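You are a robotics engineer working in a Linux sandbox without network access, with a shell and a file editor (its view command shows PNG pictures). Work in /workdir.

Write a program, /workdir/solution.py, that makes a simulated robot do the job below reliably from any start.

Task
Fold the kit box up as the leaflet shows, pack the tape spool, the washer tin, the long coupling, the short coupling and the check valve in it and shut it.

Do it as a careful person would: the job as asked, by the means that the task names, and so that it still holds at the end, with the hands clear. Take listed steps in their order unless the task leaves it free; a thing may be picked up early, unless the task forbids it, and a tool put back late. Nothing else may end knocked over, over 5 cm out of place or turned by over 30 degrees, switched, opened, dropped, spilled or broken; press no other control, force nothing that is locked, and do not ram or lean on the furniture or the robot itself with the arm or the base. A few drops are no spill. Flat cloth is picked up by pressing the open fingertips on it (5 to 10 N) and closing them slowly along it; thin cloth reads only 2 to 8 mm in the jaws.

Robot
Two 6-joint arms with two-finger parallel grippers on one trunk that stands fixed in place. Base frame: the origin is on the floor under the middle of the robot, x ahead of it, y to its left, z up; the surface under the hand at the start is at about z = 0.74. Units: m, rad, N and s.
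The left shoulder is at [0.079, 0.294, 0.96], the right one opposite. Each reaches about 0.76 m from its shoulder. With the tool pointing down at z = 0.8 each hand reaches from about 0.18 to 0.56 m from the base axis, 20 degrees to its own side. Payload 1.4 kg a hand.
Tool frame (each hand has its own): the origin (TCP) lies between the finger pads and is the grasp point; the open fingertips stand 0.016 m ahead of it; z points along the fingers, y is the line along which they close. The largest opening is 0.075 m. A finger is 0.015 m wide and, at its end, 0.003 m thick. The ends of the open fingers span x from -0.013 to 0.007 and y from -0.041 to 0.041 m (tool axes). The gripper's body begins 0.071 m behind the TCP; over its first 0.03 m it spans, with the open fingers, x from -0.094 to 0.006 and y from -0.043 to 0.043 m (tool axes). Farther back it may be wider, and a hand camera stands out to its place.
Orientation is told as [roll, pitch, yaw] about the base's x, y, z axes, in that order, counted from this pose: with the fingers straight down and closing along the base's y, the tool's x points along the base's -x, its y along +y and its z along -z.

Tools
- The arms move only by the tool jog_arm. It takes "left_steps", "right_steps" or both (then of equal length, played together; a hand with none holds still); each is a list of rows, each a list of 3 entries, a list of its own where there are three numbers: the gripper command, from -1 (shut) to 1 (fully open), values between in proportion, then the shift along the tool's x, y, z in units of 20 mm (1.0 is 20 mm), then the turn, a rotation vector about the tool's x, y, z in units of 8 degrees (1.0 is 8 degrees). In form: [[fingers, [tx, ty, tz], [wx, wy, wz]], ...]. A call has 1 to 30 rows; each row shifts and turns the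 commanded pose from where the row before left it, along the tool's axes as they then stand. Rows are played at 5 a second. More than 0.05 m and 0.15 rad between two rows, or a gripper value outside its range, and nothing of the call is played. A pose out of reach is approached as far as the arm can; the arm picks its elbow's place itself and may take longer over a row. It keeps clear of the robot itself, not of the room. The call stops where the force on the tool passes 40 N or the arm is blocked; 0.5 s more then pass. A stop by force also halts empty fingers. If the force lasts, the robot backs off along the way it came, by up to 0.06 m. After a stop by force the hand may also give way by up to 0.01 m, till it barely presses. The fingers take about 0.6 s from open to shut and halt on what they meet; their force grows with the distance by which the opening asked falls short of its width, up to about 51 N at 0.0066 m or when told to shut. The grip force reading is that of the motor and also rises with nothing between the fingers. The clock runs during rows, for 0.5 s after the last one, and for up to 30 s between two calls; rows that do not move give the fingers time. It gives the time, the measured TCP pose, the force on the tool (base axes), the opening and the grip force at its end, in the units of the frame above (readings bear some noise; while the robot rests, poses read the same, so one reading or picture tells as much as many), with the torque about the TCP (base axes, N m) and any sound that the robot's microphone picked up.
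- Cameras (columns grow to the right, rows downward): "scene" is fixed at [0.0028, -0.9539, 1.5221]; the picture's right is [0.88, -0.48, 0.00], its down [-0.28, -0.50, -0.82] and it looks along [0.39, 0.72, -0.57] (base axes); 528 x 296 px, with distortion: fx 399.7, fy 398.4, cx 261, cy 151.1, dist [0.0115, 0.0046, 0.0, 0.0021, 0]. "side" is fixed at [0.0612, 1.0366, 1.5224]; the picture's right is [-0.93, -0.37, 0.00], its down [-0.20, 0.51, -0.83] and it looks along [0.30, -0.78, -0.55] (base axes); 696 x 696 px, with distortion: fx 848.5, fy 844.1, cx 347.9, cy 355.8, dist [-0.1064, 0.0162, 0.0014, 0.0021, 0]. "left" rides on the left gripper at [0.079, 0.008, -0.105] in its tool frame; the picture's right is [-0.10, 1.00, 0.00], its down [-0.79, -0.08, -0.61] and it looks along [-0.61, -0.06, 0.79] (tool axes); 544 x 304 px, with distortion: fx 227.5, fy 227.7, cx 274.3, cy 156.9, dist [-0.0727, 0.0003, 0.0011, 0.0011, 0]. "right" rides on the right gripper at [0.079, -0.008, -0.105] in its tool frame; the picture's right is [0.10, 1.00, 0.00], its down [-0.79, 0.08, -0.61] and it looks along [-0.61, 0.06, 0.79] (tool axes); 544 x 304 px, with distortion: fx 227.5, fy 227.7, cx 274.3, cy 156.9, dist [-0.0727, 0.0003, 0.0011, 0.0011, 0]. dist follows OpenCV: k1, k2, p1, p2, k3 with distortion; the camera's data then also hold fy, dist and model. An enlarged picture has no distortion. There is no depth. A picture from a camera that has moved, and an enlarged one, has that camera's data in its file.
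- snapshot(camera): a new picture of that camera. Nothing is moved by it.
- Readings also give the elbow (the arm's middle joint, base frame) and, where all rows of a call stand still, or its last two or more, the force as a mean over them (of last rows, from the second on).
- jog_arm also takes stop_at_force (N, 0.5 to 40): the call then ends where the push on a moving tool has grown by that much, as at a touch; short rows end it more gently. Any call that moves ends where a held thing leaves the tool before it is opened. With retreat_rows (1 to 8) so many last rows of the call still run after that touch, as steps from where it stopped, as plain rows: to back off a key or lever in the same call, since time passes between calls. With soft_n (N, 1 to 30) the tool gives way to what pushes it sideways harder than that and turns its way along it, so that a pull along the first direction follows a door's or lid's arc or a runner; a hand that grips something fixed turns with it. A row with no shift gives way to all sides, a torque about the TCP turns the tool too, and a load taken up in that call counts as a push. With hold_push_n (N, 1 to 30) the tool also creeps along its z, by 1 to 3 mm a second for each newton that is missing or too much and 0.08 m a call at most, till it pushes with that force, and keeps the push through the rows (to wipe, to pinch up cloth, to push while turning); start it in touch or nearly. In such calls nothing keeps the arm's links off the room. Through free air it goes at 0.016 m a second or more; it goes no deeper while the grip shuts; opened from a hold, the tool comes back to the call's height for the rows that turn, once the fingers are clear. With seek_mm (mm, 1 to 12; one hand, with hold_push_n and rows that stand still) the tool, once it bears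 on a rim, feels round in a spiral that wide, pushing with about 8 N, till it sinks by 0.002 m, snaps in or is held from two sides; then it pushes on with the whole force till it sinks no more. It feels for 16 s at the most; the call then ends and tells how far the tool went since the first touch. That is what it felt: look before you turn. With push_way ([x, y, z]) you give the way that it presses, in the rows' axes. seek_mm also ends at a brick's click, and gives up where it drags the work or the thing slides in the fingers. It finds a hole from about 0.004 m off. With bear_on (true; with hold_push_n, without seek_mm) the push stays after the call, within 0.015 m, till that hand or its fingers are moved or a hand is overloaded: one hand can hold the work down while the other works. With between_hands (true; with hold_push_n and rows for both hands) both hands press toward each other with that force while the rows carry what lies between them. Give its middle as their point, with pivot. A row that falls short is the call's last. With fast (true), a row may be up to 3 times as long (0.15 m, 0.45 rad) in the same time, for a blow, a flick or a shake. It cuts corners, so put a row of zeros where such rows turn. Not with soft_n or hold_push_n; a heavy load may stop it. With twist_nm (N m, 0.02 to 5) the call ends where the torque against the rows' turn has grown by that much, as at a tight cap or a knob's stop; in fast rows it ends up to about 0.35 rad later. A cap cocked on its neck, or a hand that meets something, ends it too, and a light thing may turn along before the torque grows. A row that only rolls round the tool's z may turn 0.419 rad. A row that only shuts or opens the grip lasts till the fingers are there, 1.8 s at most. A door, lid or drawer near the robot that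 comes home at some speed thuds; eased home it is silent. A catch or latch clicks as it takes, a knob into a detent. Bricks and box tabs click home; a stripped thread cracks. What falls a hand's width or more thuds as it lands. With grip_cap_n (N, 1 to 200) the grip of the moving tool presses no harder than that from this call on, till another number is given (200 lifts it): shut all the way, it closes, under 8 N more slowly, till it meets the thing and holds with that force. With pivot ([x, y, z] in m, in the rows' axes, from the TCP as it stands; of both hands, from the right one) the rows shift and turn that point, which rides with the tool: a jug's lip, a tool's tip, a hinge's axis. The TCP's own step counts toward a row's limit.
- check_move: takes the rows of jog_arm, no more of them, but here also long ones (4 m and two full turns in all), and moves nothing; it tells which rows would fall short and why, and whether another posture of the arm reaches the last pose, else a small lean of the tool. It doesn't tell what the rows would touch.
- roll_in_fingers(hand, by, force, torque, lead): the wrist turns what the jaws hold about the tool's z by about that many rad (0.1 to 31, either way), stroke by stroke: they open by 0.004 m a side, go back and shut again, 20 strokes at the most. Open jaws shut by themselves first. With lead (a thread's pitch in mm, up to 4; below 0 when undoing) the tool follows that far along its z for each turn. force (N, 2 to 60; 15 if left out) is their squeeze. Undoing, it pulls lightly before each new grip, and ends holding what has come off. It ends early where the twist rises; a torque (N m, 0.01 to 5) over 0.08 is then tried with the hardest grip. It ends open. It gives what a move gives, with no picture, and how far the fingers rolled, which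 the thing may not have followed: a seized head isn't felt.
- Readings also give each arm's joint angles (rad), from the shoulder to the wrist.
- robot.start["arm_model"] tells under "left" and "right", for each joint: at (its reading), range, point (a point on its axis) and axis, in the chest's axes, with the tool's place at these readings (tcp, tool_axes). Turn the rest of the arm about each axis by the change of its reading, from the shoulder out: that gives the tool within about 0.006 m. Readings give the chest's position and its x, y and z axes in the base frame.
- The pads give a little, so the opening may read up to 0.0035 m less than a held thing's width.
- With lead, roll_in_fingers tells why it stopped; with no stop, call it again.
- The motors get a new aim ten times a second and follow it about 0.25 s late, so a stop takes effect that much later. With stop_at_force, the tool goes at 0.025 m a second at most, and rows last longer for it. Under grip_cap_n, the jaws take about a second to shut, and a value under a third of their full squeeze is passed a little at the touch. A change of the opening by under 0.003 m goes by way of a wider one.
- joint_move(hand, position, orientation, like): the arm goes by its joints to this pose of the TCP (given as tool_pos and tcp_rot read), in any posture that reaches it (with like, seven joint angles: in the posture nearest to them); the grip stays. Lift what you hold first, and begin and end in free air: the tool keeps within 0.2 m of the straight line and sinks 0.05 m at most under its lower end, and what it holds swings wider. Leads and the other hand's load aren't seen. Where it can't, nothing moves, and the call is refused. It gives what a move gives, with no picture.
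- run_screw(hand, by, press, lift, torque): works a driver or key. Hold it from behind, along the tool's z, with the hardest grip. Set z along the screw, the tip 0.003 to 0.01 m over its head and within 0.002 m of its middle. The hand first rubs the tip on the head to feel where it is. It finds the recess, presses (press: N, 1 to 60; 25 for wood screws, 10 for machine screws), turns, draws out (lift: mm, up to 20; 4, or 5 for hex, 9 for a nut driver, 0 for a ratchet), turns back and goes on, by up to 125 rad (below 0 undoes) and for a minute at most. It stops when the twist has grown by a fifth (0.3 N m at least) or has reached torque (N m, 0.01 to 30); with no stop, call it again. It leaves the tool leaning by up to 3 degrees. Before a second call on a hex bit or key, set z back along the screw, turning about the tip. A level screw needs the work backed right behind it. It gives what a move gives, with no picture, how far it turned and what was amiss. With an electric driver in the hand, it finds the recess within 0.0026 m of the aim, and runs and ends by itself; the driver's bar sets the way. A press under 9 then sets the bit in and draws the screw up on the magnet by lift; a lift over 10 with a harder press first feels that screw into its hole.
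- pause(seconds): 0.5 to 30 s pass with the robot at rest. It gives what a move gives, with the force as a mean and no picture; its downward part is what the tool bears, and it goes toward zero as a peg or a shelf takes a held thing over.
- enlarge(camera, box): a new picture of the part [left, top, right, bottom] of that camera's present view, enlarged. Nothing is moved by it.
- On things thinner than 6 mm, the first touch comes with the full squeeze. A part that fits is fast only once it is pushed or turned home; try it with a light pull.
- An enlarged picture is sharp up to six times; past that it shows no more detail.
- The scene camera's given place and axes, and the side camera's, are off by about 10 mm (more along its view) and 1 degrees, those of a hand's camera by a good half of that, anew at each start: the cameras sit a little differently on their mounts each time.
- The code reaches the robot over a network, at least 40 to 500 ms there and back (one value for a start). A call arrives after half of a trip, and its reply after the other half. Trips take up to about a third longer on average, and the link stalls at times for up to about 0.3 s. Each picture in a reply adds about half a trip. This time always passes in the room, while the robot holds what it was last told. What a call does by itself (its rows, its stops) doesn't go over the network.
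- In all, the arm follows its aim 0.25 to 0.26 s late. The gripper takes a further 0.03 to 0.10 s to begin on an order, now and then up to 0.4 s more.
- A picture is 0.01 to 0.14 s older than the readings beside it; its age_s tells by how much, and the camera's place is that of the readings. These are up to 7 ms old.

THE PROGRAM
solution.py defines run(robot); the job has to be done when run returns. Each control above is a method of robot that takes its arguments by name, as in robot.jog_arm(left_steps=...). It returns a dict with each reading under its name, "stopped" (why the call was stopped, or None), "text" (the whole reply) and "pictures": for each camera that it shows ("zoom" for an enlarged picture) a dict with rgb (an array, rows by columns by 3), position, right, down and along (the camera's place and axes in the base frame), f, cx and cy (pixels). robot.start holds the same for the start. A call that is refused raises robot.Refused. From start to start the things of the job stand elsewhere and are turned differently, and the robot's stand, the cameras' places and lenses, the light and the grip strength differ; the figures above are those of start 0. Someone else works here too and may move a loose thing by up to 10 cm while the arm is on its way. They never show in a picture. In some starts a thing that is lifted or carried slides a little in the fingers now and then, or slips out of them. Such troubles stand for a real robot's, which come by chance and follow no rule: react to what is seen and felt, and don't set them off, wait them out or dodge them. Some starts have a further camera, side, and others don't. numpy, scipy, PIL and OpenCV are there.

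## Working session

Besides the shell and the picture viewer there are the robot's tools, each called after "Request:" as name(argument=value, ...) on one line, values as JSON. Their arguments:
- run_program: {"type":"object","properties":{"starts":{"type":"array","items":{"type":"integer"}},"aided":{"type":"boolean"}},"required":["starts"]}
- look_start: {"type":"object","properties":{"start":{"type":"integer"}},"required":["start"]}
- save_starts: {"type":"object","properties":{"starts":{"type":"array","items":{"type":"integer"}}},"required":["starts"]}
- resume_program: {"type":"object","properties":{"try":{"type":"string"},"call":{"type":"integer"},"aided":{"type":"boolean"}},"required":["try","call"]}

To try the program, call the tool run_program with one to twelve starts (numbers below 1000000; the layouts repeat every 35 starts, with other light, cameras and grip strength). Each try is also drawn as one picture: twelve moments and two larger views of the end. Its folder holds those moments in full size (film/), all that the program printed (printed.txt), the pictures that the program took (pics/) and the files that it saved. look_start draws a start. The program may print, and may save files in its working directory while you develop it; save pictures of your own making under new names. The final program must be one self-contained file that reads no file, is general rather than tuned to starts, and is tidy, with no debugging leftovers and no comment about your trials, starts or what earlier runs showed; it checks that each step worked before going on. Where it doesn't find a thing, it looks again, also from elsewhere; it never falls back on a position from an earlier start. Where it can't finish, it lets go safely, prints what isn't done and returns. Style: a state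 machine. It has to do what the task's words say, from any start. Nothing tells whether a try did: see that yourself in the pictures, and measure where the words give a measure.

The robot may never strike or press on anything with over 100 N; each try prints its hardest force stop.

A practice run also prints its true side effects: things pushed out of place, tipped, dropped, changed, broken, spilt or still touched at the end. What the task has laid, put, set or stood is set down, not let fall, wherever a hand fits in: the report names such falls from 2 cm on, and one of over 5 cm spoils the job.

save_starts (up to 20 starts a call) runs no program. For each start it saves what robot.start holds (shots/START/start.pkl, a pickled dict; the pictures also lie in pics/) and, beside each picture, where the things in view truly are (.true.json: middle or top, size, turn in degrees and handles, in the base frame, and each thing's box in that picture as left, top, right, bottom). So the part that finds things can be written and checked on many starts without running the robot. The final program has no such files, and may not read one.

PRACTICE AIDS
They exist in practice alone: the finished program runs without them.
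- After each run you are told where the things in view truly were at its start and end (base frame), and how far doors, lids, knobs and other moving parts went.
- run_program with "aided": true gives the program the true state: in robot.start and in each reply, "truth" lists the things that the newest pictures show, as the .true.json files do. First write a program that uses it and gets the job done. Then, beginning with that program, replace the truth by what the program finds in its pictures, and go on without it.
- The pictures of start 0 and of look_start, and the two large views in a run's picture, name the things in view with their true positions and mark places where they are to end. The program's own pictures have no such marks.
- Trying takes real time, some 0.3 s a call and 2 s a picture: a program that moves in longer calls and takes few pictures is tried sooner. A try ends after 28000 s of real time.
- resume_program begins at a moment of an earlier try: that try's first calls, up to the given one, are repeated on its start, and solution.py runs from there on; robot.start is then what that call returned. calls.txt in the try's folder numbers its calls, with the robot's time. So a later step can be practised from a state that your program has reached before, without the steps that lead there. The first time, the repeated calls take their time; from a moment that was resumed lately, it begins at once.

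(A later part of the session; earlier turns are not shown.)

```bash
    def glance(self, arm):
        """Refine the box's place as seen by a hand that is about to work on it."""
        picture = self.driver.photograph(arm)
        box, fitting = fit_box([picture], self.box, [], leeway=1.5)
        note_fit([picture], box, fitting)
        if fitting < 0.4:
            raise Setback("the box has moved")
        self.box = box


# ---------------------------------------------------------------- folding

class Folder(Bench):
    """The hand movements that fold the box. Places are given in the box's axes."""

    def slim(self, arm, lean=10, tilt=26):
        """An attitude that leaves the other hand the most room."""
        return (10, lean, -tilt) if arm is self.front else (-10, lean, tilt)

    def on_panel(self, panel, point, fingers, across, lean=0, **details):
        """An aim with the fingers in a panel's plane, one on each side of it."""
        z, x = np.r_[fingers, 0], np.r_[across, 0]
        axes = panel[:3, :3] @ np.c_[x, np.cross(z, x), z] @ spin((0, -1, 0), lean)
        return self.box.aim(apply(panel, (*point, CARD / 2)), axes, **details)

    def require_card(self, arm, what):
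        if not 1 < arm.gap < 6:
            raise Setback(f"the {what} isn't in the fingers")

    @contextlib.contextmanager
    def holding_down(self, arm, spot, push):
        """Pin the box to the table with one hand's fingertips."""
        def aim(height, force=0):
            return box.aim((*spot, height), self.slim(arm), force=(0, 0, -force), opening=0)

        box = self.box
        self.driver.travel(arm, aim(90))
        self.driver.go(arm, aim(10))
        self.driver.go(arm, aim(3), aim(1, push / 2), aim(0, push), stride=4)
        yield
        self.driver.go(arm, aim(2, 6), aim(6), aim(100))

    def bring(self, y, least_x=0, most_x=np.inf, tolerance=15):
        """Slide the box square to the robot, to a y counted toward the lid's side."""
        usual = max(385, self.table_edge + 100)
        goal = np.array([np.clip(usual, least_x + 6, most_x - 6), y * self.box.mirror, 0])
        for attempt in range(6):
            box = self.box
            if (np.abs(goal - (box.x, box.y, box.yaw)) < np.array([12, tolerance, 4]) * (1 + attempt / 4)).all() \
                    and least_x <= box.x <= most_x:
                return
            if box.angles["side", NEAR] > 60:
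                self.carry_by_wall(goal)
            else:
                self.drag(goal)
            self.look()
        raise Setback("the box won't slide into place")

    def drag(self, goal):
        """Slide the flat blank toward a goal (x, y, yaw) under one fingertip of each hand."""
        def stage(share):
            moved = box.changed([], start + share * (goal - start))
            moved.x -= max(0, far_side(moved) - farthest)
            return moved

        def far_side(blank):
            return np.vstack(blank.solids())[:, 0].max()

        def fingertip(arm, share, height=0, push=0, sliding=False):
            spot, axes = touches[arm]
            point = stage(share).world((*spot, height))
            way = (stage(share + 0.01).world((*spot, height)) - point) * (1, box.mirror, 1)
            force = push * (0.4 * sliding * way / (np.linalg.norm(way) + 0.02) - UP)
            return level.aim(level.local(point), axes, force=force, opening=0)

        def options(arm, share):
            for spot in itertools.product((0, -55, 55), (-160, -100, -30, 40, 100, 170, 240)):
                points = [stage(part).world((*spot, 30)) for part in (0, share)]
                if min(point[0] for point in points) > self.table_edge + 25:
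                    for axes in (self.slim(arm, *slant) for slant in ((8, 12), (12, 22), (24, 16), (-5, 15))):
                        if all(arm.leeway(level.aim(level.local(point), axes)) > 0.2 for point in points):
                            yield spot, axes
                            break

        box, arms = self.box, (self.front, self.rear)
        start, level = np.array([box.x, box.y, box.yaw]), Frame(mirror=box.mirror)
        farthest = max(far_side(box), far_side(box.changed([], goal)))
        for share in (1, 0.5, 0.25):
            pairs = [pair for pair in itertools.product(*(options(arm, share) for arm in arms))
                     if pair[1][0][1] - pair[0][0][1] >= 200]
            if pairs:
                break
        else:
            raise Setback("the blank is out of reach")
        touches = dict(zip(arms, min(pairs, key=lambda pair: np.abs(
            np.array([pair[0][0], pair[1][0]]) - [(0, -40), (0, 180)]).sum())))
        for arm in arms:
            self.driver.travel(arm, fingertip(arm, 0, 40))
        self.driver.move({arm: [fingertip(arm, 0, 8), fingertip(arm, 0, 3), fingertip(arm, 0, 2, 8)]
                          for arm in arms}, 8)
        count = int(np.abs((goal - start) * (1, 1, 3)).max() * share / 7) + 2
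        self.driver.move({arm: [fingertip(arm, part, 2, 8, True) for part in np.linspace(0, share, count)]
                          + [fingertip(arm, share, 2, 5), fingertip(arm, share, 4)] for arm in arms})
        self.box = stage(share)
        self.driver.move({arm: [fingertip(arm, share, 40)] for arm in arms})

    def carry_by_wall(self, goal=None, tipping=0):
        """Grip the near wall and move the box to a goal (x, y, yaw).

        On the way it is tipped about the front (above 0) or back wall's crease, which bends
        that crease against the table.
        """
        def aim(tip=0, height=0, **details):
            crease = about(np.array([0, -np.sign(tipping) * HALF_Y, CARD / 2]), (1, 0, 0), tip)
            return self.on_panel(pose(height * UP) @ crease @ fold(("side", NEAR), 90), (-116, -13), (1, 0),
                                 (0, 1 if arm is self.rear else -1), **details)

        driver, box = self.driver, self.box
        arm = self.rear if tipping < 0 or (not tipping and box.y * box.mirror > 30) else self.front
        self.go_home(driver.other(arm))
        driver.travel(arm, aim(0, 85, opening=50))
        driver.go(arm, aim())
        driver.go(arm, *[aim(opening=0)] * 4)
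        self.require_card(arm, "side wall")
        if tipping:
            driver.go(arm, *[aim(tip, force=(0, 0, -3)) for tip in np.linspace(0, tipping, 7)[1:]])
            driver.go(arm, *[aim(tip) for tip in np.linspace(tipping, 0, 5)[1:]])
        if goal is not None:
            self.box = box.changed([], goal)
            driver.go(arm, aim(), stride=12)
        driver.go(arm, *[aim(opening=35)] * 3, aim(0, 100))

    def crease(self, arm, edge, inward, yaw, lean, opening):
        """Start a fold in a flat panel; returns whether the pinch held to the end.

        One finger stands on the table at the panel's edge, the other pins the card behind the
        crease; they squeeze, and the hand tips over the inner finger.
        """
        def outer(gap):
            return np.array([TIP[0], -sign * gap / 2, TIP[2]])

        def inner(gap):
            return outer(-gap)

        def by_outer(height, tilt=-5, gap=opening, **details):
            return self.box.aim(np.r_[edge, height] - 4 * inward, (yaw, lean, sign * tilt), outer(gap), **details)

        def by_inner(tilt, gap, height=0, push=0, **details):
            return self.box.aim(pivot + height * UP, (yaw, lean, sign * tilt), inner(gap),
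                                force=-push * UP, **details)

        driver, inward, push = self.driver, np.r_[inward, 0], 20
        sign = np.sign(attitude(yaw)[:, 1] @ inward)
        driver.travel(arm, by_outer(60, opening=opening))
        self.glance(arm)
        driver.go(arm, by_outer(22), by_outer(12), by_outer(8))
        driver.settle(arm)
        driver.go(arm, by_outer(0), by_outer(-0.5, force=-push / 2 * UP), by_outer(-1, force=-push * UP), stride=4)
        driver.go(arm, *[by_outer(-1, 6 * share - 5, opening - min(15, 30 * share), force=-push * UP,
                                  force_at=(0, sign * (80 * min(share, 0.75) - 33), TIP[2]),
                                  opening=opening - 30 * share) for share in np.arange(1, 10) / 9], grip=16)
        gap = arm.gap
        pivot = self.box.local(apply(arm.tool, inner(gap) * (1, self.box.mirror, 1)))
        trace = [(round(arm.gap), round(arm.squeeze))]
        for tilt in range(3, 39, 7):
            driver.go(arm, by_inner(tilt, gap, push=push, opening=0), twist=0.04, grip=16 + tilt % 2 * 0.3)
            trace.append((round(arm.gap), round(arm.squeeze)))
            if arm.squeeze < 3:
                break
            pivot, gap = pivot - inward * (gap - arm.gap), arm.gap
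        held = arm.squeeze >= 3
        log('  pinch', edge, held, trace)
        driver.go(arm, by_inner(tilt, gap, push=10, opening=gap + 5), by_inner(tilt, gap + 5, push=4),
                  by_inner(tilt, gap + 5, 10, opening=gap + 15), by_inner(10, gap, 70))
        return held

    def push_over(self, arm, name, along, yaw, lean, tilt=0, force=0, end=160, presses=0):
        """Push a started panel upright with the shut fingers, then press it over several times."""
        def at_edge(angle, effort=1.0):
            cos, sin = cos_sin(angle)
            rise = max(0, 40 - angle)
            push = effort * (2.7 + angle / 70) / cos_sin(90 - angle - rise)[0]
            return self.box.aim(hinge + width * (UP * sin - inward * cos) - UP * overlap - 3 * inward, axes, pad,
                                force=push * (np.array([inward, UP]).T @ cos_sin(rise)))

        def at_face(angle, radius, push=0):
            cos, sin = cos_sin(angle)
            normal = inward * sin + UP * cos
            return self.box.aim(hinge + radius * (UP * sin - inward * cos) - CARD / 2 * normal, axes, pad,
                                force=push * normal, opening=0)

        def outside(height):
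            return self.box.aim(hinge - inward * (width + 10) + UP * height, axes, opening=0)

        driver, (_, point, axis), first = self.driver, HINGES[name], self.box.angles[name]
        width = WALL if name in SIDES else FLAP
        hinge, inward = np.r_[point + along * np.abs(axis), CARD / 2], np.cross(np.r_[axis, 0], UP)
        sign = np.sign(attitude(yaw)[:, 1] @ inward)
        axes, pad = (yaw, lean, sign * tilt), (TIP[0], 3 * sign, TIP[2])
        overlap, radius = min(14, width * cos_sin(first)[1] - 1), width - 12
        in_touch = first < 70 or not presses
        if in_touch:
            driver.travel(arm, outside(85))
            driver.go(arm, outside(width * cos_sin(first)[1] - overlap))
            driver.go(arm, at_edge(first, 0), at_edge(first, 0.5), at_edge(first + 5), at_edge(first + 15),
                      at_edge(max(45, first + 20)), stride=5)
            driver.go(arm, at_edge(max(60, first + 20)), at_edge(max(80, first + 20)), stride=8)
        else:
            driver.travel(arm, at_face(60, 95))
        if not presses:
            driver.go(arm, *[at_edge(92, 1.2)] * 2, stride=8)
            driver.go(arm, at_edge(70, 0.4), at_edge(45, 0), at_edge(30, 0), outside(85))
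        for _ in range(presses):
            if not in_touch:
                driver.go(arm, at_face(60, 80), at_face(60, radius))
            steps = ((90, 4 if in_touch else 2), (110, 4), (125, 6), (140, 7), (end, 8), (end, force), (end, force))
            driver.go(arm, *[at_face(angle, radius, push) for angle, push in steps], stride=10)
            driver.go(arm, at_face(end, radius, 4), at_face(130, radius - 3, 2), at_face(110, radius - 5, 1),
                      at_face(90, radius - 5), at_face(70, radius - 5), at_face(80, 85), stride=8)
            in_touch = False

    def fold_ear(self, arm, name):
        """Grip an ear from above and bend it well past square, twice."""
        def aim(angle, height=0, outward=0, **details):
            return self.on_panel(pose((sx * outward, 0, height)) @ fold(name, 87, angle),
                                 (sx * 119, sy * (73 + radius)), (-sx, 0), (0, sx * sy), lean, **details)

        driver, (_, sx, sy) = self.driver, name
        lean, radius, first, outward = (15, 36, -15, 5) if sx == FAR else (0, 27, 14, 20)
        if self.box.angles[name] > 20:
            first, outward = self.box.angles[name], 0
        driver.travel(arm, aim(first, 55, outward, opening=72))
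        driver.go(arm, aim(first, 0, outward))
        driver.go(arm, aim(first, 0, outward / 2, opening=30), *[aim(first, opening=0)] * 4, grip=30)
        log('  ear gap', arm.gap)
        driver.go(arm, *[aim(angle) for angle in (*range(25, 146, 15), 150, 130, 110, 90, 110, 130, 150)
                         if angle > first])
        self.require_card(arm, "ear")
        driver.go(arm, *[aim(angle) for angle in range(130, 75, -10)], *[aim(80, opening=35)] * 3,
                  aim(80, 55), grip=FULL_GRIP)
        self.box.angles[name] = 78

    def roll_front_wall(self):
        """Raise the front wall, roll the inner wall over the ears and squeeze its tabs home."""
        def aim(y, z, tilt=0, opening=0, force=(0, 0), **details):
            return self.box.aim((-30, y, z), (0, 22, tilt), (3, opening / 2, TIP[2]), force=(0, *force),
                                opening=opening, **details)

        def astride(y, z, tilt=0, opening=0, force=(0, 0), **details):
            return self.box.aim((-30, y, z), (0, 22, tilt), (3, 0, TIP[2]), force=(0, *force),
                                opening=opening, **details)

        def raising(angle, tilt, push=2):
            (cos, sin), (cos_tilt, sin_tilt) = cos_sin(angle), cos_sin(tilt)
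            return aim(-HALF_Y - 106 * cos - 20 * sin_tilt - 6 * cos_tilt,
                       CARD / 2 + 106 * sin - 20 * cos_tilt + 6 * sin_tilt, tilt,
                       force=(push * (sin + cos / 2), 0.7 * push * cos))

        def rolling(angle, opening):
            cos, sin = cos_sin(angle)
            return aim(-HALF_Y + 30 * sin - 2 * cos, 53 + 30 * cos + 2 * sin, 0, opening,
                       (4.5 * cos + 1, -4.5 * sin))

        driver, arm, first = self.driver, self.front, self.box.angles["front"]
        driver.travel(arm, aim(-205, 90, -30))
        driver.go(arm, aim(-205, 60, -35), aim(-195, 22, -35), raising(first, -35, 0))
        driver.go(arm, raising(first + 8, -35), raising(45, -32), raising(60, -25), raising(75, -12),
                  raising(90, 0), stride=10)
        driver.go(arm, rolling(0, 0), rolling(30, 20), rolling(60, 55), stride=10)
        driver.go(arm, rolling(90, 60), stride=7)
        driver.clicks = 0
        driver.go(arm, *[aim(-47, 38, 0, 60, (1.5, -8))] * 2, *[aim(-47, 36, 0, 38, (1.5, -8))] * 2, stride=7)
        driver.go(arm, *[aim(-52, 14, 0, 28, (2, -9))] * 3, stride=7)
        driver.go(arm, *[aim(-73, 14, force=(2, -2))] * 6, stride=7)
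        log('  squeezed', arm.gap, driver.clicks)
        driver.go(arm, *[astride(-71, 14, 0, 16, (2, 0))] * 2, *[astride(-71, 31, 0, 16, (2, 3))] * 2, stride=7)
        driver.go(arm, *[astride(-73, 31, force=(2, 0))] * 5, grip=30)
        for tilt in (8, 16, 24):
            driver.go(arm, astride(-73 - 10 * cos_sin(tilt)[1], 31, tilt, force=(0, -8), torque=(-0.5, 0, 0)),
                      twist=0.05)
            log('  seat', arm.gap, driver.clicks)
        driver.go(arm, astride(-70, 31, 10, 20), astride(-66, 31, 0, 35), astride(-66, 95, 0, 35), grip=FULL_GRIP)

    def press_wall_top(self):
        def aim(height, push=0):
            return self.box.aim((0, -70, height), (80, 5), force=(0, 0, -push), opening=0)

        self.driver.travel(self.front, aim(90))
        self.driver.go(self.front, aim(60))
        self.driver.go(self.front, aim(54, 10), aim(53, 20), aim(53, 20), stride=5)
        self.driver.go(self.front, aim(54, 5), aim(56), aim(90))

    def raise_lid(self):
        """Lift the lid over the box until its flap hangs above the front wall."""
        def aim(y, z, tilt=0, force=(0, 0), **details):
            return self.box.aim((0, y, z), (0, 10, tilt), force=(0, *force), **details)

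        def lifting(angle, tilt, push=1.2):
            (cos, sin), (cos_tilt, sin_tilt) = cos_sin(angle), cos_sin(tilt)
            return aim(HALF_Y + 195 * cos - 22 * sin_tilt + 8 * cos_tilt,
                       CARD / 2 + 195 * sin - 22 * cos_tilt - 8 * sin_tilt, tilt,
                       (-push * (sin + cos / 2), 0.7 * push * cos))

        def lowering(angle):
            cos, sin = cos_sin(angle)
            return aim(HALF_Y - 105 * sin + 4 * cos, 52.5 + 105 * cos + 2 * sin, min(25, angle + 5),
                       (-2 * cos, -2 * sin))

        driver, front, rear, first = self.driver, self.front, self.rear, self.box.angles["back"]
        driver.travel(rear, aim(335, 150, 45, opening=0))
        driver.travel(front, aim(-73, 100, opening=30))
        driver.go(front, aim(-73, 30))
        driver.go(front, *[aim(-73, 30, opening=0)] * 4, aim(-73, 30, force=(0, -10)))
        if not 5 < front.gap < 14:
            raise Setback("the front wall isn't in the fingers")
        driver.go(rear, aim(320, 55, 50), lifting(first, 50, 0))
        driver.go(rear, lifting(first + 8, 48), lifting(45, 35), lifting(60, 25), lifting(75, 12),
                  lifting(90, 0), stride=15)
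        driver.go(rear, lowering(0), lowering(10))
        driver.go(front, aim(-73, 30), *[aim(-73, 30, opening=30)] * 3, aim(-75, 68), aim(-115, 68, -30),
                  aim(-100, 42, -35, opening=0), aim(-83, 38, -35))
        driver.go(rear, *map(lowering, (25, 40, 50, 62)))

    def tuck_flap(self):
        """Fold the flap in with one fingertip while the other hand backs the box, and shut the lid."""
        def at_flap(y, z, push=0, press=0):
            return box.aim((0, y, z), (0, 10, -32), flap_tip, force=(0, push, -press), opening=0)

        def at_back(y, z, push=0, tilt=31, press=0):
            return box.aim((0, y, z), (0, 10, tilt), back_tip, force=(0, -push, -press),
                           torque=(0.066 * press, 0, 0), opening=FULL_OPENING)

        def reached(arm, tip):
            return box.local(apply(arm.tool, np.multiply(tip, (1, box.mirror, 1))))

        driver, box, front, rear = self.driver, self.box, self.front, self.rear
        flap_tip, back_tip = (TIP[0], 3, TIP[2]), (TIP[0], FULL_OPENING / 2, TIP[2])
        driver.go(front, at_flap(-118, 46), at_flap(-123, 126), at_flap(-70, 128))
        driver.go(front, at_flap(-69, 112), at_flap(-73, 96, 0.3, 1), at_flap(-76, 82, 0.7, 1.3), stride=8)
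        driver.go(rear, box.aim((0, 0, 135), (0, 10, 25)), at_back(95, 110), at_back(92, 60), at_back(90, 40),
                  at_back(83, 40))
        for y, push in ((-72, 2), (-66, 3.5), (-60, 4.5), (-55, 5), (-53, 5.4), (-53, 6), (-53, 6.6),
                        (-53, 7.3), (-53, 8)):
            driver.move({front: [at_flap(y, 80, push, 1.3)], rear: [at_back(82, 40, push, 31, max(0, push - 4))]}, 6)
            log('  tuck', reached(front, flap_tip).round(), reached(rear, back_tip).round())
            if reached(rear, back_tip)[1] - reached(front, flap_tip)[1] < 135:
                break
        driver.move({front: [at_flap(y - 4, 64, push, 1.5)], rear: [at_back(82, 40, push, 21, 4)]}, 6, 0.03)
        driver.move({front: [at_flap(-70, 64)], rear: [at_back(84, 40, 0, 21, 3)]}, 6)
        driver.go(front, at_flap(-85, 70), at_flap(-80, 105), at_flap(-52, 100), at_flap(-52, 85))
        driver.move({front: [at_flap(-54, 54, 0, 6)], rear: [at_back(95, 70)]}, 10)
        driver.go(front, at_flap(-54, 54, 0, 9), stride=10)
        driver.go(front, at_flap(-54, 56), at_flap(-54, 80), at_flap(-100, 160), stride=10)
        driver.go(rear, at_back(170, 170))


# ---------------------------------------------------------------- moving the parts

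class Packer(Folder):
    """The hand movements that pick up and set down the parts."""

    def room(self, aim, opening, part):
        """How far the hand stays from the table, the raised panels and the other parts."""
        hulls = hand_hulls(opening)
        points = apply(aim.tool, np.vstack([np.linspace(first, second, 6) for hull in hulls
                                            for first, second in itertools.combinations(hull, 2)]))
        gaps = [3 * apply(aim.tool, hulls[-1])[:, 2].min()]
        for other in self.parts:
            if other is not part and other.place is not None:
                aside = np.linalg.norm(points[:, :2] - other.place, axis=1) - other.extent
                gaps.append(np.maximum(aside, points[:, 2] - other.height).min())
        edges = carry(self.box.panel_poses()[EDGE_PANELS], EDGE_POINTS)
        gaps.append(cKDTree(points).query(edges[edges[:, 2] > 25])[0].min(initial=np.inf) - 4)
        return min(gaps)

    def choose_attitude(self, arm, part, place, opening, heading=None):
        """The best (yaw, lean) to hold the part at a place, or None if it is out of reach."""
        outward = np.degrees(np.arctan2(*(place - arm.points[0, :2])[::-1]))
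        turns = range(-100, 101, 20) if heading is None else [
            wrap(heading + turn - outward) for turn in (0, 90, 180, 270, -20, 20, 160, 200)]
        options = []
        for turn, lean in itertools.product(turns, (-5, 5, 14, 22, 30, 36, 42)):
            if place[0] > 520 and (lean < 20 or abs(turn) > 60):
                continue
            grasp = Grasp(place, part.grip_height, outward + turn, lean)
            leeway = min(arm.leeway(grasp.aim(opening=opening)), arm.leeway(grasp.hover(opening)))
            if leeway > 0.03:
                along = 0 if heading is None else abs(cos_sin(outward + turn - heading)[1])
                options.append((min(self.room(grasp.aim(), opening, part), 10) + 30 * min(leeway, 0.15)
                                - abs(turn) / 50 - abs(lean - 14) / 12 - 6 * along, grasp))
        return max(options, key=lambda option: option[0])[1] if options else None

    def pull_closer(self, arm, part):
        """Slide a part that is too far off to grasp with a fingertip on its top."""
        def aim(inward, height, push=0, pull=0):
            return Frame().aim(np.r_[part.place - inward * way, part.height + height],
                               (outward - 90 * arm.side, 0, -55 * arm.side),
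                               force=np.r_[-pull * way, -push], opening=0)

        way = part.place - arm.points[0, :2]
        outward, distance = np.degrees(np.arctan2(way[1], way[0])), np.linalg.norm(way)
        way, first = way / distance, -part.radius / 3
        while arm.leeway(aim(first, 15)) < 0.02 and first < part.radius:
            first += 3
        self.driver.travel(arm, aim(130, 110))
        self.driver.go(arm, aim(first, 15))
        self.driver.go(arm, aim(first, 3), aim(first, 1, 5), aim(first + 5, 1, 5, 2),
                       aim(max(40, distance - 610), 1, 5, 2), stride=6)
        self.driver.go(arm, aim(max(40, distance - 610), 30), aim(130, 110))

    def approach(self, part):
        """Hover over a part with open fingers and see it from there; returns arm and grasp."""
        for _ in range(6):
            self.find_lost_parts()
            arm = self.driver.arms[int(part.place[1] < 0)]
            if abs(part.place[1]) < 200:
                self.go_home(self.driver.other(arm))
            opening = min(FULL_OPENING, 2 * part.extent + 24)
            grasp = self.choose_attitude(arm, part, part.place, opening, part.heading)
            if grasp is None:
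                self.pull_closer(arm, part)
                part.place = None
                continue
            self.driver.travel(arm, grasp.hover(opening))
            picture = self.driver.photograph(arm)
            patch = Patch(picture, part.place)
            score, place = patch.match(part, part.heading, 25) if patch.in_view else (0, None)
            log('  close-up', part.name, round(score, 2), place, grasp.axes)
            if score < part.least_match + 0.05:
                self.note_parts([picture], [part], ANY_HEADING)
                continue
            shift, part.place = np.linalg.norm(place - part.place), place
            if shift < 10:
                grasp.place = place
                return arm, grasp
        raise Setback(f"the {part.name} can't be made out")

    def pick(self, arm, part, grasp):
        self.driver.go(arm, grasp.aim(part.height + 6), stride=15)
        self.driver.go(arm, grasp.aim(8), grasp.aim(3), stride=10)
        self.driver.settle(arm)
        self.driver.go(arm, grasp.aim(), *[grasp.aim(opening=0)] * 6, grip=25)
        log('  grip', part.name, arm.gap, arm.squeeze)
        if not 1.1 * part.radius < arm.gap < 2 * part.extent + 8:
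            self.driver.go(arm, *[grasp.aim(opening=2 * part.extent + 20)] * 3, grasp.hover(), grip=FULL_GRIP)
            raise Setback(f"the {part.name} isn't in the fingers")

    def hurdle(self, part, place):
        """The height of what stands near a place."""
        edges = carry(self.box.panel_poses()[EDGE_PANELS], EDGE_POINTS)
        heights = [other.height for other in self.parts if other is not part and other.place is not None
                   and np.linalg.norm(other.place - place) < 110]
        return max([0, *heights, *edges[np.linalg.norm(edges[:, :2] - place, axis=1) < 95, 2]])

    def transfer(self, part, choose_place):
        """Pick a part up and set it down at the (x, y, z) that choose_place(part, arm) gives."""
        driver = self.driver
        arm, source = self.approach(part)
        *place, floor = choose_place(part, arm)
        goal = self.choose_attitude(arm, part, np.array(place), 2 * part.radius + 14)
        if goal is None:
            raise Setback(f"there is no way to set the {part.name} down")
        goal.height += floor
        stages = [Grasp(source.place + share * (goal.place - source.place), source.height,
                        *(source.axes + share * (goal.axes - source.axes))) for share in np.linspace(0, 1, 13)]
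        lifts = np.array([self.hurdle(part, stage.place) + 18 for stage in stages])
        lifts = np.minimum(np.maximum.accumulate(lifts), np.maximum.accumulate(lifts[::-1])[::-1])
        self.pick(arm, part, source)
        try:
            driver.go(arm, *[stage.aim(lift) for stage, lift in zip(stages, lifts)], carrying=True, stride=25)
            driver.go(arm, goal.aim(15), goal.aim(6), goal.aim(0, force=(0, 0, -2)), stride=12, carrying=True)
        except Setback:
            part.place = apply(arm.tool, TIP)[:2]
            raise
        driver.go(arm, *[goal.aim(opening=arm.gap + 14)] * 3, goal.aim(max(lifts[-1], 60)), grip=FULL_GRIP)
        part.place = goal.place
        if part.heading is not None:
            part.heading += goal.axes[0] - source.axes[0]

    def distance_to_others(self, part, place):
        return min(np.linalg.norm(other.place - place) - other.extent - part.extent
                   for other in self.parts if other is not part)

    def parking_place(self, part, arm):
        places = [np.array([x, y * arm.side]) for y in (385, 420, 455)
                  for x in np.arange(max(300, self.table_edge + 60), 520, 20)]
        return *max(places, key=lambda place: min(self.distance_to_others(part, place), 55)
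                    - np.linalg.norm(place - part.place) / 20), 0

    def packing_place(self, part, arm):
        shifts = sorted(itertools.product(range(-120, 121, 4), range(-80, 81, 4)), key=np.linalg.norm)
        for spot in np.add(shifts, part.slot):
            place = self.box.world((*spot, CARD))
            if self.is_inside(part, place[:2], 2) and self.distance_to_others(part, place[:2]) > 6:
                return place
        raise Setback(f"there is no room for the {part.name}")

    def is_inside(self, part, place, margin=0):
        return (np.abs(self.box.local((*place, 0))[:2] - (0, 2)) + part.extent + margin < (78, 58)).all()

    def is_in_the_way(self, part):
        edges = carry(self.box.panel_poses()[EDGE_PANELS], EDGE_POINTS)
        return ((part.place[0] < 680 and abs(part.place[1]) < 355)
                or np.linalg.norm(edges[:, :2] - part.place, axis=1).min() < 50)


class Grasp:
    """A place and attitude (yaw, lean) of the fingertips at a part."""

    def __init__(self, place, height, *axes):
        self.place, self.height, self.axes = place, height, np.array(axes, float)

    def aim(self, lift=0, **details):
        """The aim `lift` higher; an outstretched hand draws back as it rises."""
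        back = np.array(cos_sin(self.axes[0])) * lift * np.clip(self.axes[1] - 25, 0, 15) / 30
        return Frame().aim((*(self.place - back), self.height + lift), self.axes, **details)

    def hover(self, opening=None):
        return self.aim(85, opening=opening)


E
cat > dev/src/4_states.py <<'E'
# ---------------------------------------------------------------- the job

class State(enum.Enum):
    """The steps of the job in their order, each with the tries that it may take."""

    SURVEY = "finding the box and the parts", 3
    CLEAR = "clearing room to fold", 16
    CREASE_SIDES = "creasing the side walls", 10
    FOLD_SIDES = "standing the side walls up", 6
    FOLD_EARS = "folding the ears in", 6
    CREASE_FRONT = "creasing the front wall", 5
    ROLL_FRONT = "rolling the front wall over", 4
    CREASE_LID = "creasing the lid's wings and flap", 12
    FOLD_LID = "standing the lid's wings and flap up", 6
    CREASE_BACK = "creasing the back wall", 5
    PACK = "packing the parts", 18
    SHUT = "shutting the lid", 4
    DONE = "", 0


class Job(Packer):
    """The state machine. Each state's method does one piece of work and names the next state."""

    def on_survey(self):
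        self.survey()
        return State.CLEAR

    def on_clear(self):
        self.find_lost_parts()
        in_the_way = [part for part in self.parts if self.is_in_the_way(part)]
        if in_the_way:
            self.transfer(max(in_the_way, key=lambda part: abs(part.place[1]) - part.place[0]), self.parking_place)
            return State.CLEAR
        self.look()
        return State.CREASE_SIDES

    def crease_until_held(self, name, *pinch):
        if any(self.crease(*pinch) for _ in range(3)):
            self.box.angles[name] = 17
        self.look({name: (0, 45)})

    def on_crease_sides(self):
        if self.box.angles["side", NEAR] < 12:
            self.bring(-110, least_x=self.table_edge + 154, tolerance=25)
            self.crease_until_held(("side", NEAR), self.front, (-142.2, 0), (1, 0), 90, 0, 73)
        elif self.box.angles["side", FAR] < 12:
            self.bring(-120, most_x=412)
            self.crease_until_held(("side", FAR), self.front, (142.2, -20), (-1, 0), 90, 8, 73)
        else:
            return State.FOLD_SIDES
        return State.CREASE_SIDES

    def on_fold_sides(self):
        low = [name for name in SIDES if self.box.angles[name] < 85]
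        if not low:
            return State.FOLD_EARS
        if min(self.box.angles[name] for name in low) < 10:
            return State.CREASE_SIDES
        self.bring(-110, tolerance=28)
        with self.holding_down(self.rear, (-10, 58), 21):
            for name in low:
                far = name[1] == FAR
                self.push_over(self.front, name, -50, 90, 5, 3 * far, 22 + 3 * far, presses=3)
                self.box.angles[name] = 88
        self.look({**dict.fromkeys(SIDES, (0, 110)), **dict.fromkeys(EARS, (-50, 30))})
        return State.FOLD_SIDES

    def on_fold_ears(self):
        out = [name for name in EARS if self.box.angles[name] < 55]
        if not out:
            return State.CREASE_FRONT
        self.bring(-40)
        for sy, arm in ((-1, self.front), (1, self.rear)):
            if any(name[2] == sy for name in out):
                self.go_home(arm)
                with self.holding_down(self.driver.other(arm), (0, -112 * sy), 13):
                    for name in out:
                        if name[2] == sy:
                            self.fold_ear(arm, name)
        self.look(dict.fromkeys(EARS, (-50, 90)))
        return State.FOLD_EARS

    def on_crease_front(self):
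        if self.box.angles["front"] > 14:
            return State.ROLL_FRONT
        self.bring(-40, tolerance=25)
        self.carry_by_wall(self.usual_place(-40), tipping=55)
        self.box.angles["front"] = 21
        self.look({"front": (0, 45)})
        return State.CREASE_FRONT

    def on_roll_front(self):
        self.bring(-40)
        with self.holding_down(self.rear, (-10, 45), 20):
            self.roll_front_wall()
        self.box.angles.update(front=90, top=85, inner=95)
        self.look({"front": (20, 100)})
        if self.box.angles["front"] < 80:
            raise Setback("the front wall has sprung back")
        self.press_wall_top()
        return State.CREASE_LID

    def on_crease_lid(self):
        if self.box.angles["wing", NEAR] < 12:
            self.bring(-40, least_x=self.table_edge + 146, tolerance=25)
            self.crease_until_held(("wing", NEAR), self.rear, (-130, 214), (1, 0), -90, 0, 65)
        elif self.box.angles["wing", FAR] < 12:
            self.bring(-40, tolerance=25)
            self.crease_until_held(("wing", FAR), self.rear, (130, 214), (-1, 0), -90, 12, 65)
        elif self.box.angles["flap"] < 12:
            self.bring(-40, tolerance=25)
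            self.crease_until_held("flap", self.rear, (15, 313.3), (0, -1), 0, 0, 65)
        else:
            return State.FOLD_LID
        return State.CREASE_LID

    def on_fold_lid(self):
        low = [name for name in (*WINGS, "flap") if self.box.angles[name] < (40 if name == "flap" else 87)]
        if not low:
            return State.CREASE_BACK
        if min(self.box.angles[name] for name in low) < 10:
            return State.CREASE_LID
        self.bring(-40, tolerance=25)
        with self.holding_down(self.front, (0, 145), 21):
            for name in low:
                if name == "flap":
                    self.push_over(self.rear, name, 0, 0, 10)
                else:
                    self.push_over(self.rear, name, 222, -90, 22, force=10, end=170, presses=1)
                self.box.angles[name] = 50 if name == "flap" else 93
        self.look(dict.fromkeys(low, (0, 110)))
        return State.FOLD_LID

    def on_crease_back(self):
        if self.box.angles["back"] > 8:
            return State.PACK
        self.bring(-40, tolerance=25)
        self.carry_by_wall(self.usual_place(-30), tipping=-45)
        self.box.angles["back"] = 13
        self.look({"back": (0, 30)})
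        return State.CREASE_BACK

    def on_pack(self):
        for part in self.parts:
            if not part.packed:
                self.transfer(part, self.packing_place)
                part.packed = True
                return State.PACK
        self.look()
        return State.SHUT

    def on_shut(self):
        self.bring(-45, tolerance=25)
        self.raise_lid()
        self.tuck_flap()
        self.box.angles.update(back=90, lid=90, flap=90)
        self.look({"back": (30, 95), "lid": (20, 95)})
        if self.box.angles["back"] + self.box.angles["lid"] < 170:
            raise Setback("the lid has sprung open")
        return State.DONE

    def let_go(self):
        """Stop pressing, set down what a hand holds, open the fingers and lift both hands."""
        driver = self.driver
        driver.move({arm: [Aim(arm.tool, arm.wrench / 2), Aim(arm.tool)] for arm in driver.arms})
        for arm in driver.arms:
            tool = arm.tool.copy()
            if arm.gap > 14 and arm.squeeze > 8 and not arm.opening:
                tool[2, 3] -= apply(tool, TIP)[2] - 6
                driver.go(arm, Aim(tool), stride=10)
            raised = pose(tool[:3, 3] + max(0, 110 - tool[2, 3]) * (UP - tool[:3, 2]) / 2, tool[:3, :3])
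            opening = min(FULL_OPENING, arm.gap + 20 * (arm.gap > 1))
            driver.go(arm, *[Aim(tool, opening=opening)] * 3, Aim(raised), grip=FULL_GRIP)

    def step(self, state):
        """Run one state; after a setback, let go and stay in it."""
        try:
            return getattr(self, "on_" + state.name.lower())()
        except Setback as setback:
            print(f"While {state.value[0]}: {setback}.")
        with contextlib.suppress(Setback):
            self.let_go()
            if state not in (State.SURVEY, State.CLEAR):
                self.look()
        return state

    def work(self, state=State.SURVEY):
        tries = dict.fromkeys(State, 0)
        while tries[state] < state.value[1]:
            tries[state] += 1
            state = self.step(state)
        with contextlib.suppress(Setback):
            for arm in self.driver.arms:
                self.go_home(arm)
        left = list(State)[list(State).index(state):-1]
        print("Not done: " + "; ".join(step.value[0] for step in left) + "." if left
              else "The box is folded, packed and shut.")


def run(robot):
    Job(robot).work()
E
python - <<'E'
p='/workdir/dev/src/3_job.py'; s=open(p).read()
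s=s.replace('''    def bring(self, y,''','''    def usual_place(self, y):
        """The box's x, y and yaw for most work; y is counted toward the lid's side."""
        return np.array([max(385, self.table_edge + 100), y * self.box.mirror, 0.0])

    def bring(self, y,''').replace('''        usual = max(385, self.table_edge + 100)
        goal = np.array([np.clip(usual, least_x + 6, most_x - 6), y * self.box.mirror, 0])
''','''        goal = self.usual_place(y)
        goal[0] = np.clip(goal[0], least_x + 6, most_x - 6)
''')
s=s.replace('''            if abs(part.place[1]) < 200:
                self.go_home(self.driver.other(arm))
''','''            self.go_home(self.driver.other(arm))
''').replace('''        if np.abs(aim.tool - arm.target)[:3, 3].max() > 15 or arm.opening:
            self.driver.travel(arm, aim)''','''        self.driver.travel(arm, aim)''')
open(p,'w').write(s)
p='/workdir/dev/src/2_vision.py'; s=open(p).read()
s=s.replace('''        for blank, place in zip(blanks, values[36:].reshape(-1, 3)):
            blank.x, blank.y, blank.yaw = place
''','''        return first.changed([], values[36:])
''').replace('''        adopt(scaled)
        rows = [whiten @ difference(blank.transform @ relative, arm.true_pose(joints) @ arm.mount)
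                for arm, joints, blank, relative, whiten in fixed]''','''        place = adopt(scaled).transform
        rows = [whiten @ difference(place @ relative, arm.true_pose(joints) @ arm.mount)
                for arm, joints, relative, whiten in fixed]''').replace("(arm, joints, blank, inverse(blank.transform)","(arm, joints, inverse(blank.transform)").replace("    blanks = list(dict.fromkeys(view[2] for view in views))\n","    first = views[0][2]\n").replace("[(blank.x, blank.y, blank.yaw) for blank in blanks]","[(first.x, first.y, first.yaw)]").replace("[100, 100, 30] * len(blanks)","[100, 100, 30]").replace("return np.abs(misfits(scaled)[:len","return adopt(scaled), np.abs(misfits(scaled)[:len").replace('''true camera pose, its information); the blanks'
    places are fitted too. Returns each view's''','''camera pose that fits this blank, its information).
    Returns the blank at its fitted place and each view's''')
open(p,'w').write(s)
p='/workdir/dev/src/1_motion.py'; s=open(p).read()
s=s.replace('''    def travel(self, arm, aim, carrying=False):
        """Swing through free air by way of the joints, no lower than the lower end."""
''','''    def travel(self, arm, aim):
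        """Swing through free air by way of the joints, no lower than the lower end."""
        if np.abs(difference(arm.target, aim.tool) * np.repeat((1, 100), 3)).max() < 3 and aim.opening == arm.opening:
            return
''').replace("None if carrying else FULL_GRIP, carrying)","FULL_GRIP)")
open(p,'w').write(s)
E
cat > dev/src/9_dev.py <<'E'


# ======================= development harness (not in the final file)
import pickle, base64, io, time, traceback, builtins
np.set_printoptions(precision=1, suppress=True, linewidth=200, legacy='1.25')
LOGF = open('log.txt', 'w')
def log(*a): builtins.print(*a, file=LOGF, flush=True)
def print(*a): log('PRINT', *a); builtins.print(*a)
class _P(pickle.Pickler):
    def persistent_id(s, o):
        if isinstance(o, Recorder): return 'ROBOT'
        return o.__name__ if isinstance(o, type) and globals().get(o.__name__) is o and o.__module__ == Arm.__module__ else None
class _U(pickle.Unpickler):
    def persistent_load(s, n): return globals().get(n)
def dumps(o):
    f = io.BytesIO(); _P(f).dump(o); return f.getvalue()
def loads(b): return _U(io.BytesIO(b)).load()
REC = dict(calls=[], pics=[], fits=[]); TRUTH = {}; OLD = {}
TN = {'front': 'front wall', 'top': 'wall top', 'inner': 'inner wall', 'back': 'back wall', 'lid': 'lid', 'flap': 'lid flap'}
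def tname(n, mirror):
    if n in TN: return 'kit box ' + TN[n]
    s = 'kit box ' + ('left' if n[1] * mirror < 0 else 'right')
    return s + {'side': ' side', 'wing': ' lid wing', 'ear': (' front ear' if n[-1] < 0 else ' back ear')}[n[0]]
def short(n): return n if n in TN else n[0][0].upper() + 'nf'[n[1] > 0] + ('FB'[n[2] > 0] if len(n) > 2 else '')
def true_box(tr):
    k = tr['kit box']; m = 1 if abs(k['yaw']) < 90 else -1
    b = Box(k['centre'][0] * 1000, k['centre'][1] * 1000, k['yaw'] if m > 0 else wrap(k['yaw'] + 180), m)
    b.angles = {n: tr.get(tname(n, m), {}).get('now', 0) for n in HINGES}; return b
def note_fit(pictures, box, fitting):
    REC['fits'].append(dict(pics=[p.index for p in pictures], box=box, fitting=fitting, before=copy.deepcopy(ROBOT.job.box)))
    t = true_box(TRUTH) if 'kit box' in TRUTH else None
    log(f'  FIT#{len(REC["fits"]) - 1} {fitting:.2f} {box.x:.1f} {box.y:.1f} {box.yaw:.1f}', f'({t.x:.0f} {t.y:.0f} {t.yaw:.0f})' if t else '',
        *[f'{short(n)}={a:.0f}' + (f'({t.angles[n]:.0f})' if t else '') for n, a in box.angles.items() if len(pictures) > 1 and (a or t and abs(t.angles[n]) > 3)])
class Recorder:
    def __init__(s, robot):
        s.robot = robot; s.start = robot.start; s.Refused = robot.Refused; s.n = 0; s.job = None; s.clock = 0
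        for t in robot.start.get('truth') or []: TRUTH[t['name']] = t
    def __getattr__(s, name):
        def f(**k):
            r = getattr(s.robot, name)(**k); s.n += 1; s.clock = r.get('clock', s.clock)
            for t in r.get('truth') or []: TRUTH[t['name']] = t
            x = [l for l in r['text'].split('\n') if not l.startswith(('left_', 'right_', 'chest', 'clock')) and 'allow a turn' not in l and 'stops so far' not in l]
            fr = [f for f in traceback.extract_stack() if f.name not in ('f', 'call', 'play', 'move', 'go', 'travel', 'settle', 'photograph')][-1]
            if x and name == 'jog_arm': log('   TEXT', s.n, fr.name, [l[:130] for l in x])
            if 'kit box' in TRUTH and name == 'jog_arm':
                t = true_box(TRUTH); now = {**{short(n): a for n, a in t.angles.items()}, 'x': t.x, 'y': t.y, 'yaw': t.yaw}
                ch = {n: a for n, a in now.items() if abs(a - OLD.get(n, 0)) >= 2}; OLD.update(ch)
                if ch: log('    .', s.n, fr.name, *[f'{n}={a:.0f}' for n, a in ch.items()])
            arms = {a.name: dict(wanted=a.wanted, heading=a.heading, wrench=a.wrench, command=a.command) for a in s.job.driver.arms} if s.job else None
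            REC['calls'].append(dict(n=s.n, name=name, by=fr.name, args={a: b if name != 'jog_arm' or not a.endswith('steps') else len(b) for a, b in k.items()}, arms=arms, r={a: b for a, b in r.items() if a not in ('pictures', 'truth')}))
            return r
        return f
_init = Picture.__init__
def _rec_init(s, raw, camera, blockers):
    _init(s, raw, camera, blockers); s.index = len(REC['pics'])
    REC['pics'].append(dict(raw={k: v for k, v in raw.items() if k != 'rgb'}, camera=camera, blockers=blockers, truth=dict(TRUTH), call=len(REC['calls']) - 1))
Picture.__init__ = _rec_init
class Halt(Exception): pass
_step = Job.step
def _rec_step(s, state):
    open(f'state_{ROBOT.n}.pkl', 'wb').write(dumps((s, state.name, ROBOT.n, TRUTH)))
    log('==', state.name, 'call', ROBOT.n, 'clock', ROBOT.clock, 'real', round(time.time() - T0))
    if state.name == STOP: raise Halt
    return _step(s, state)
Job.step = _rec_step
def run(robot):
    global ROBOT, T0
    ROBOT = Recorder(robot); T0 = time.time(); job = None
    REC['start'] = {k: v for k, v in robot.start.items() if k != 'pictures'}
    try:
        if STATE:
            job, name, ROBOT.n, tr = loads(base64.b64decode(STATE)); TRUTH.update(tr)
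        else: job, name = Job(ROBOT), 'SURVEY'
        ROBOT.job = job; job.work(State[name])
    except Halt: pass
    except Exception: log(traceback.format_exc()); print('EXC')
    finally:
        log('END clock', ROBOT.clock, 'real', round(time.time() - T0)); REC['job'] = job; open('rec.pkl', 'wb').write(dumps(REC))
E
cat > dev/build.py <<'E'
"""build.py [STOP_STATE|-] [run_dir_prefix call]  -> solution.py (dev build)"""
import sys,glob,base64
a=sys.argv[1:]; st=None
if len(a)>2:
    d=glob.glob(f'/workdir/runs/{a[1]}*')[0]; st=base64.b64encode(open(f'{d}/state_{a[2]}.pkl','rb').read()).decode(); print(d)
src=''.join(open(f).read() for f in sorted(glob.glob('/workdir/dev/src/*.py')))+f'\nSTATE={st!r}\nSTOP={a[0] if a else None!r}\n'
compile(src,'s','exec'); open('/workdir/solution.py','w').write(src)
E
python - <<'E'
p='/workdir/dev/off.py'; s=open(p).read(); a=s.index('def true_box'); b=s.index('def draw'); open(p,'w').write(s[:a]+s[b:])
E
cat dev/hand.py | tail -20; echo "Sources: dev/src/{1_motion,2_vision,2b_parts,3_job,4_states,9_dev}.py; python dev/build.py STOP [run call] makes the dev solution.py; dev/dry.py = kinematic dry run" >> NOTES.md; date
```

```text
        H['tip%d'%s]=f([(-9,6,3,16),(-24,6,7,-8)]); H['mid%d'%s]=f([(-24,6,7,-8),(-55,6,17,-42)]); H['root%d'%s]=f([(-55,6,17,-42),(-94,6,23,-62),(-94,6,23,-71)])
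    H['rail']=_box((-84,-3),(-43,43),(-90,-71)); H['motor']=_cyl(-44,29,(-90,-195)); H['plug']=_box((-92,-70),(-15,15),(-118,-90))
    H['stalk']=np.r_[_box((-15,),(-5,5),(-133,-123)),_box((79,),(-10,10),(-120,-110))]; H['cam']=_box((69,102),(-20,20),(-130,-97))
    return H
def surf(V,step=3.):
    P=[]
    for a,b,c in V[ConvexHull(V).simplices]:
        n=int(max(np.linalg.norm(a-b),np.linalg.norm(a-c),np.linalg.norm(b-c))/step)+1
        P+=[a+(b-a)*i/n+(c-a)*j/n for i in range(n+1) for j in range(n+1-i)]
    P=np.array(P); return P[np.unique((P/step*1.3).round(),axis=0,return_index=True)[1]]
_C={}
def cloud(w,step=3.):
    if (w,step) not in _C:
        H=hulls(w); S=[surf(v,step) for v in H.values()]
        P=np.vstack(S)/1000; _C[w,step]=P,np.repeat(list(H),[len(s) for s in S]),cKDTree(P)
    return _C[w,step]
def gap(A,wa,B,wb):
    Pa,na,ta=cloud(wa); Pb,nb,_=cloud(wb,6.); M=np.linalg.inv(A)@B
    d,i=ta.query(Pb@M[:3,:3].T+M[:3,3],distance_upper_bound=.07); j=d.argmin()
    return (round(d[j]*1000,1),str(na[i[j]]),str(nb[j])) if np.isfinite(d[j]) else (70.,'','')
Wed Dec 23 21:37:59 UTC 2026
```

```bash
cd /workdir; ls; ls dev dev/src; wc -l dev/src/*.py; cat dev/build.py
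```

```text
dev
pics
runs
shots
solution.py
start0
dev:
build.py
cal.py
e1.py
e10.py
e11.py
e12.py
e13.py
e14.py
e15.py
e16.py
e17.py
e18.py
e19.py
e2.py
e20.py
e3.py
e4.py
e5.py
e6.py
e7.py
e8.py
e9.py
hand.py
last.sh
lay.py
lib0.py
lib1.py
lib2.py
mk.py
off.py
offs.py
rk.py
src
util.py

dev/src:
1_motion.py
2_vision.py
2b_parts.py
3_job.py
4_states.py
9_dev.py
  446 dev/src/1_motion.py
  339 dev/src/2_vision.py
  180 dev/src/2b_parts.py
  660 dev/src/3_job.py
  201 dev/src/4_states.py
   78 dev/src/9_dev.py
 1904 total
"""build.py [STOP_STATE|-] [run_dir_prefix call]  -> solution.py (dev build)"""
import sys,glob,base64
a=sys.argv[1:]; st=None
if len(a)>2:
    d=glob.glob(f'/workdir/runs/{a[1]}*')[0]; st=base64.b64encode(open(f'{d}/state_{a[2]}.pkl','rb').read()).decode(); print(d)
src=''.join(open(f).read() for f in sorted(glob.glob('/workdir/dev/src/*.py')))+f'\nSTATE={st!r}\nSTOP={a[0] if a else None!r}\n'
compile(src,'s','exec'); open('/workdir/solution.py','w').write(src)
```

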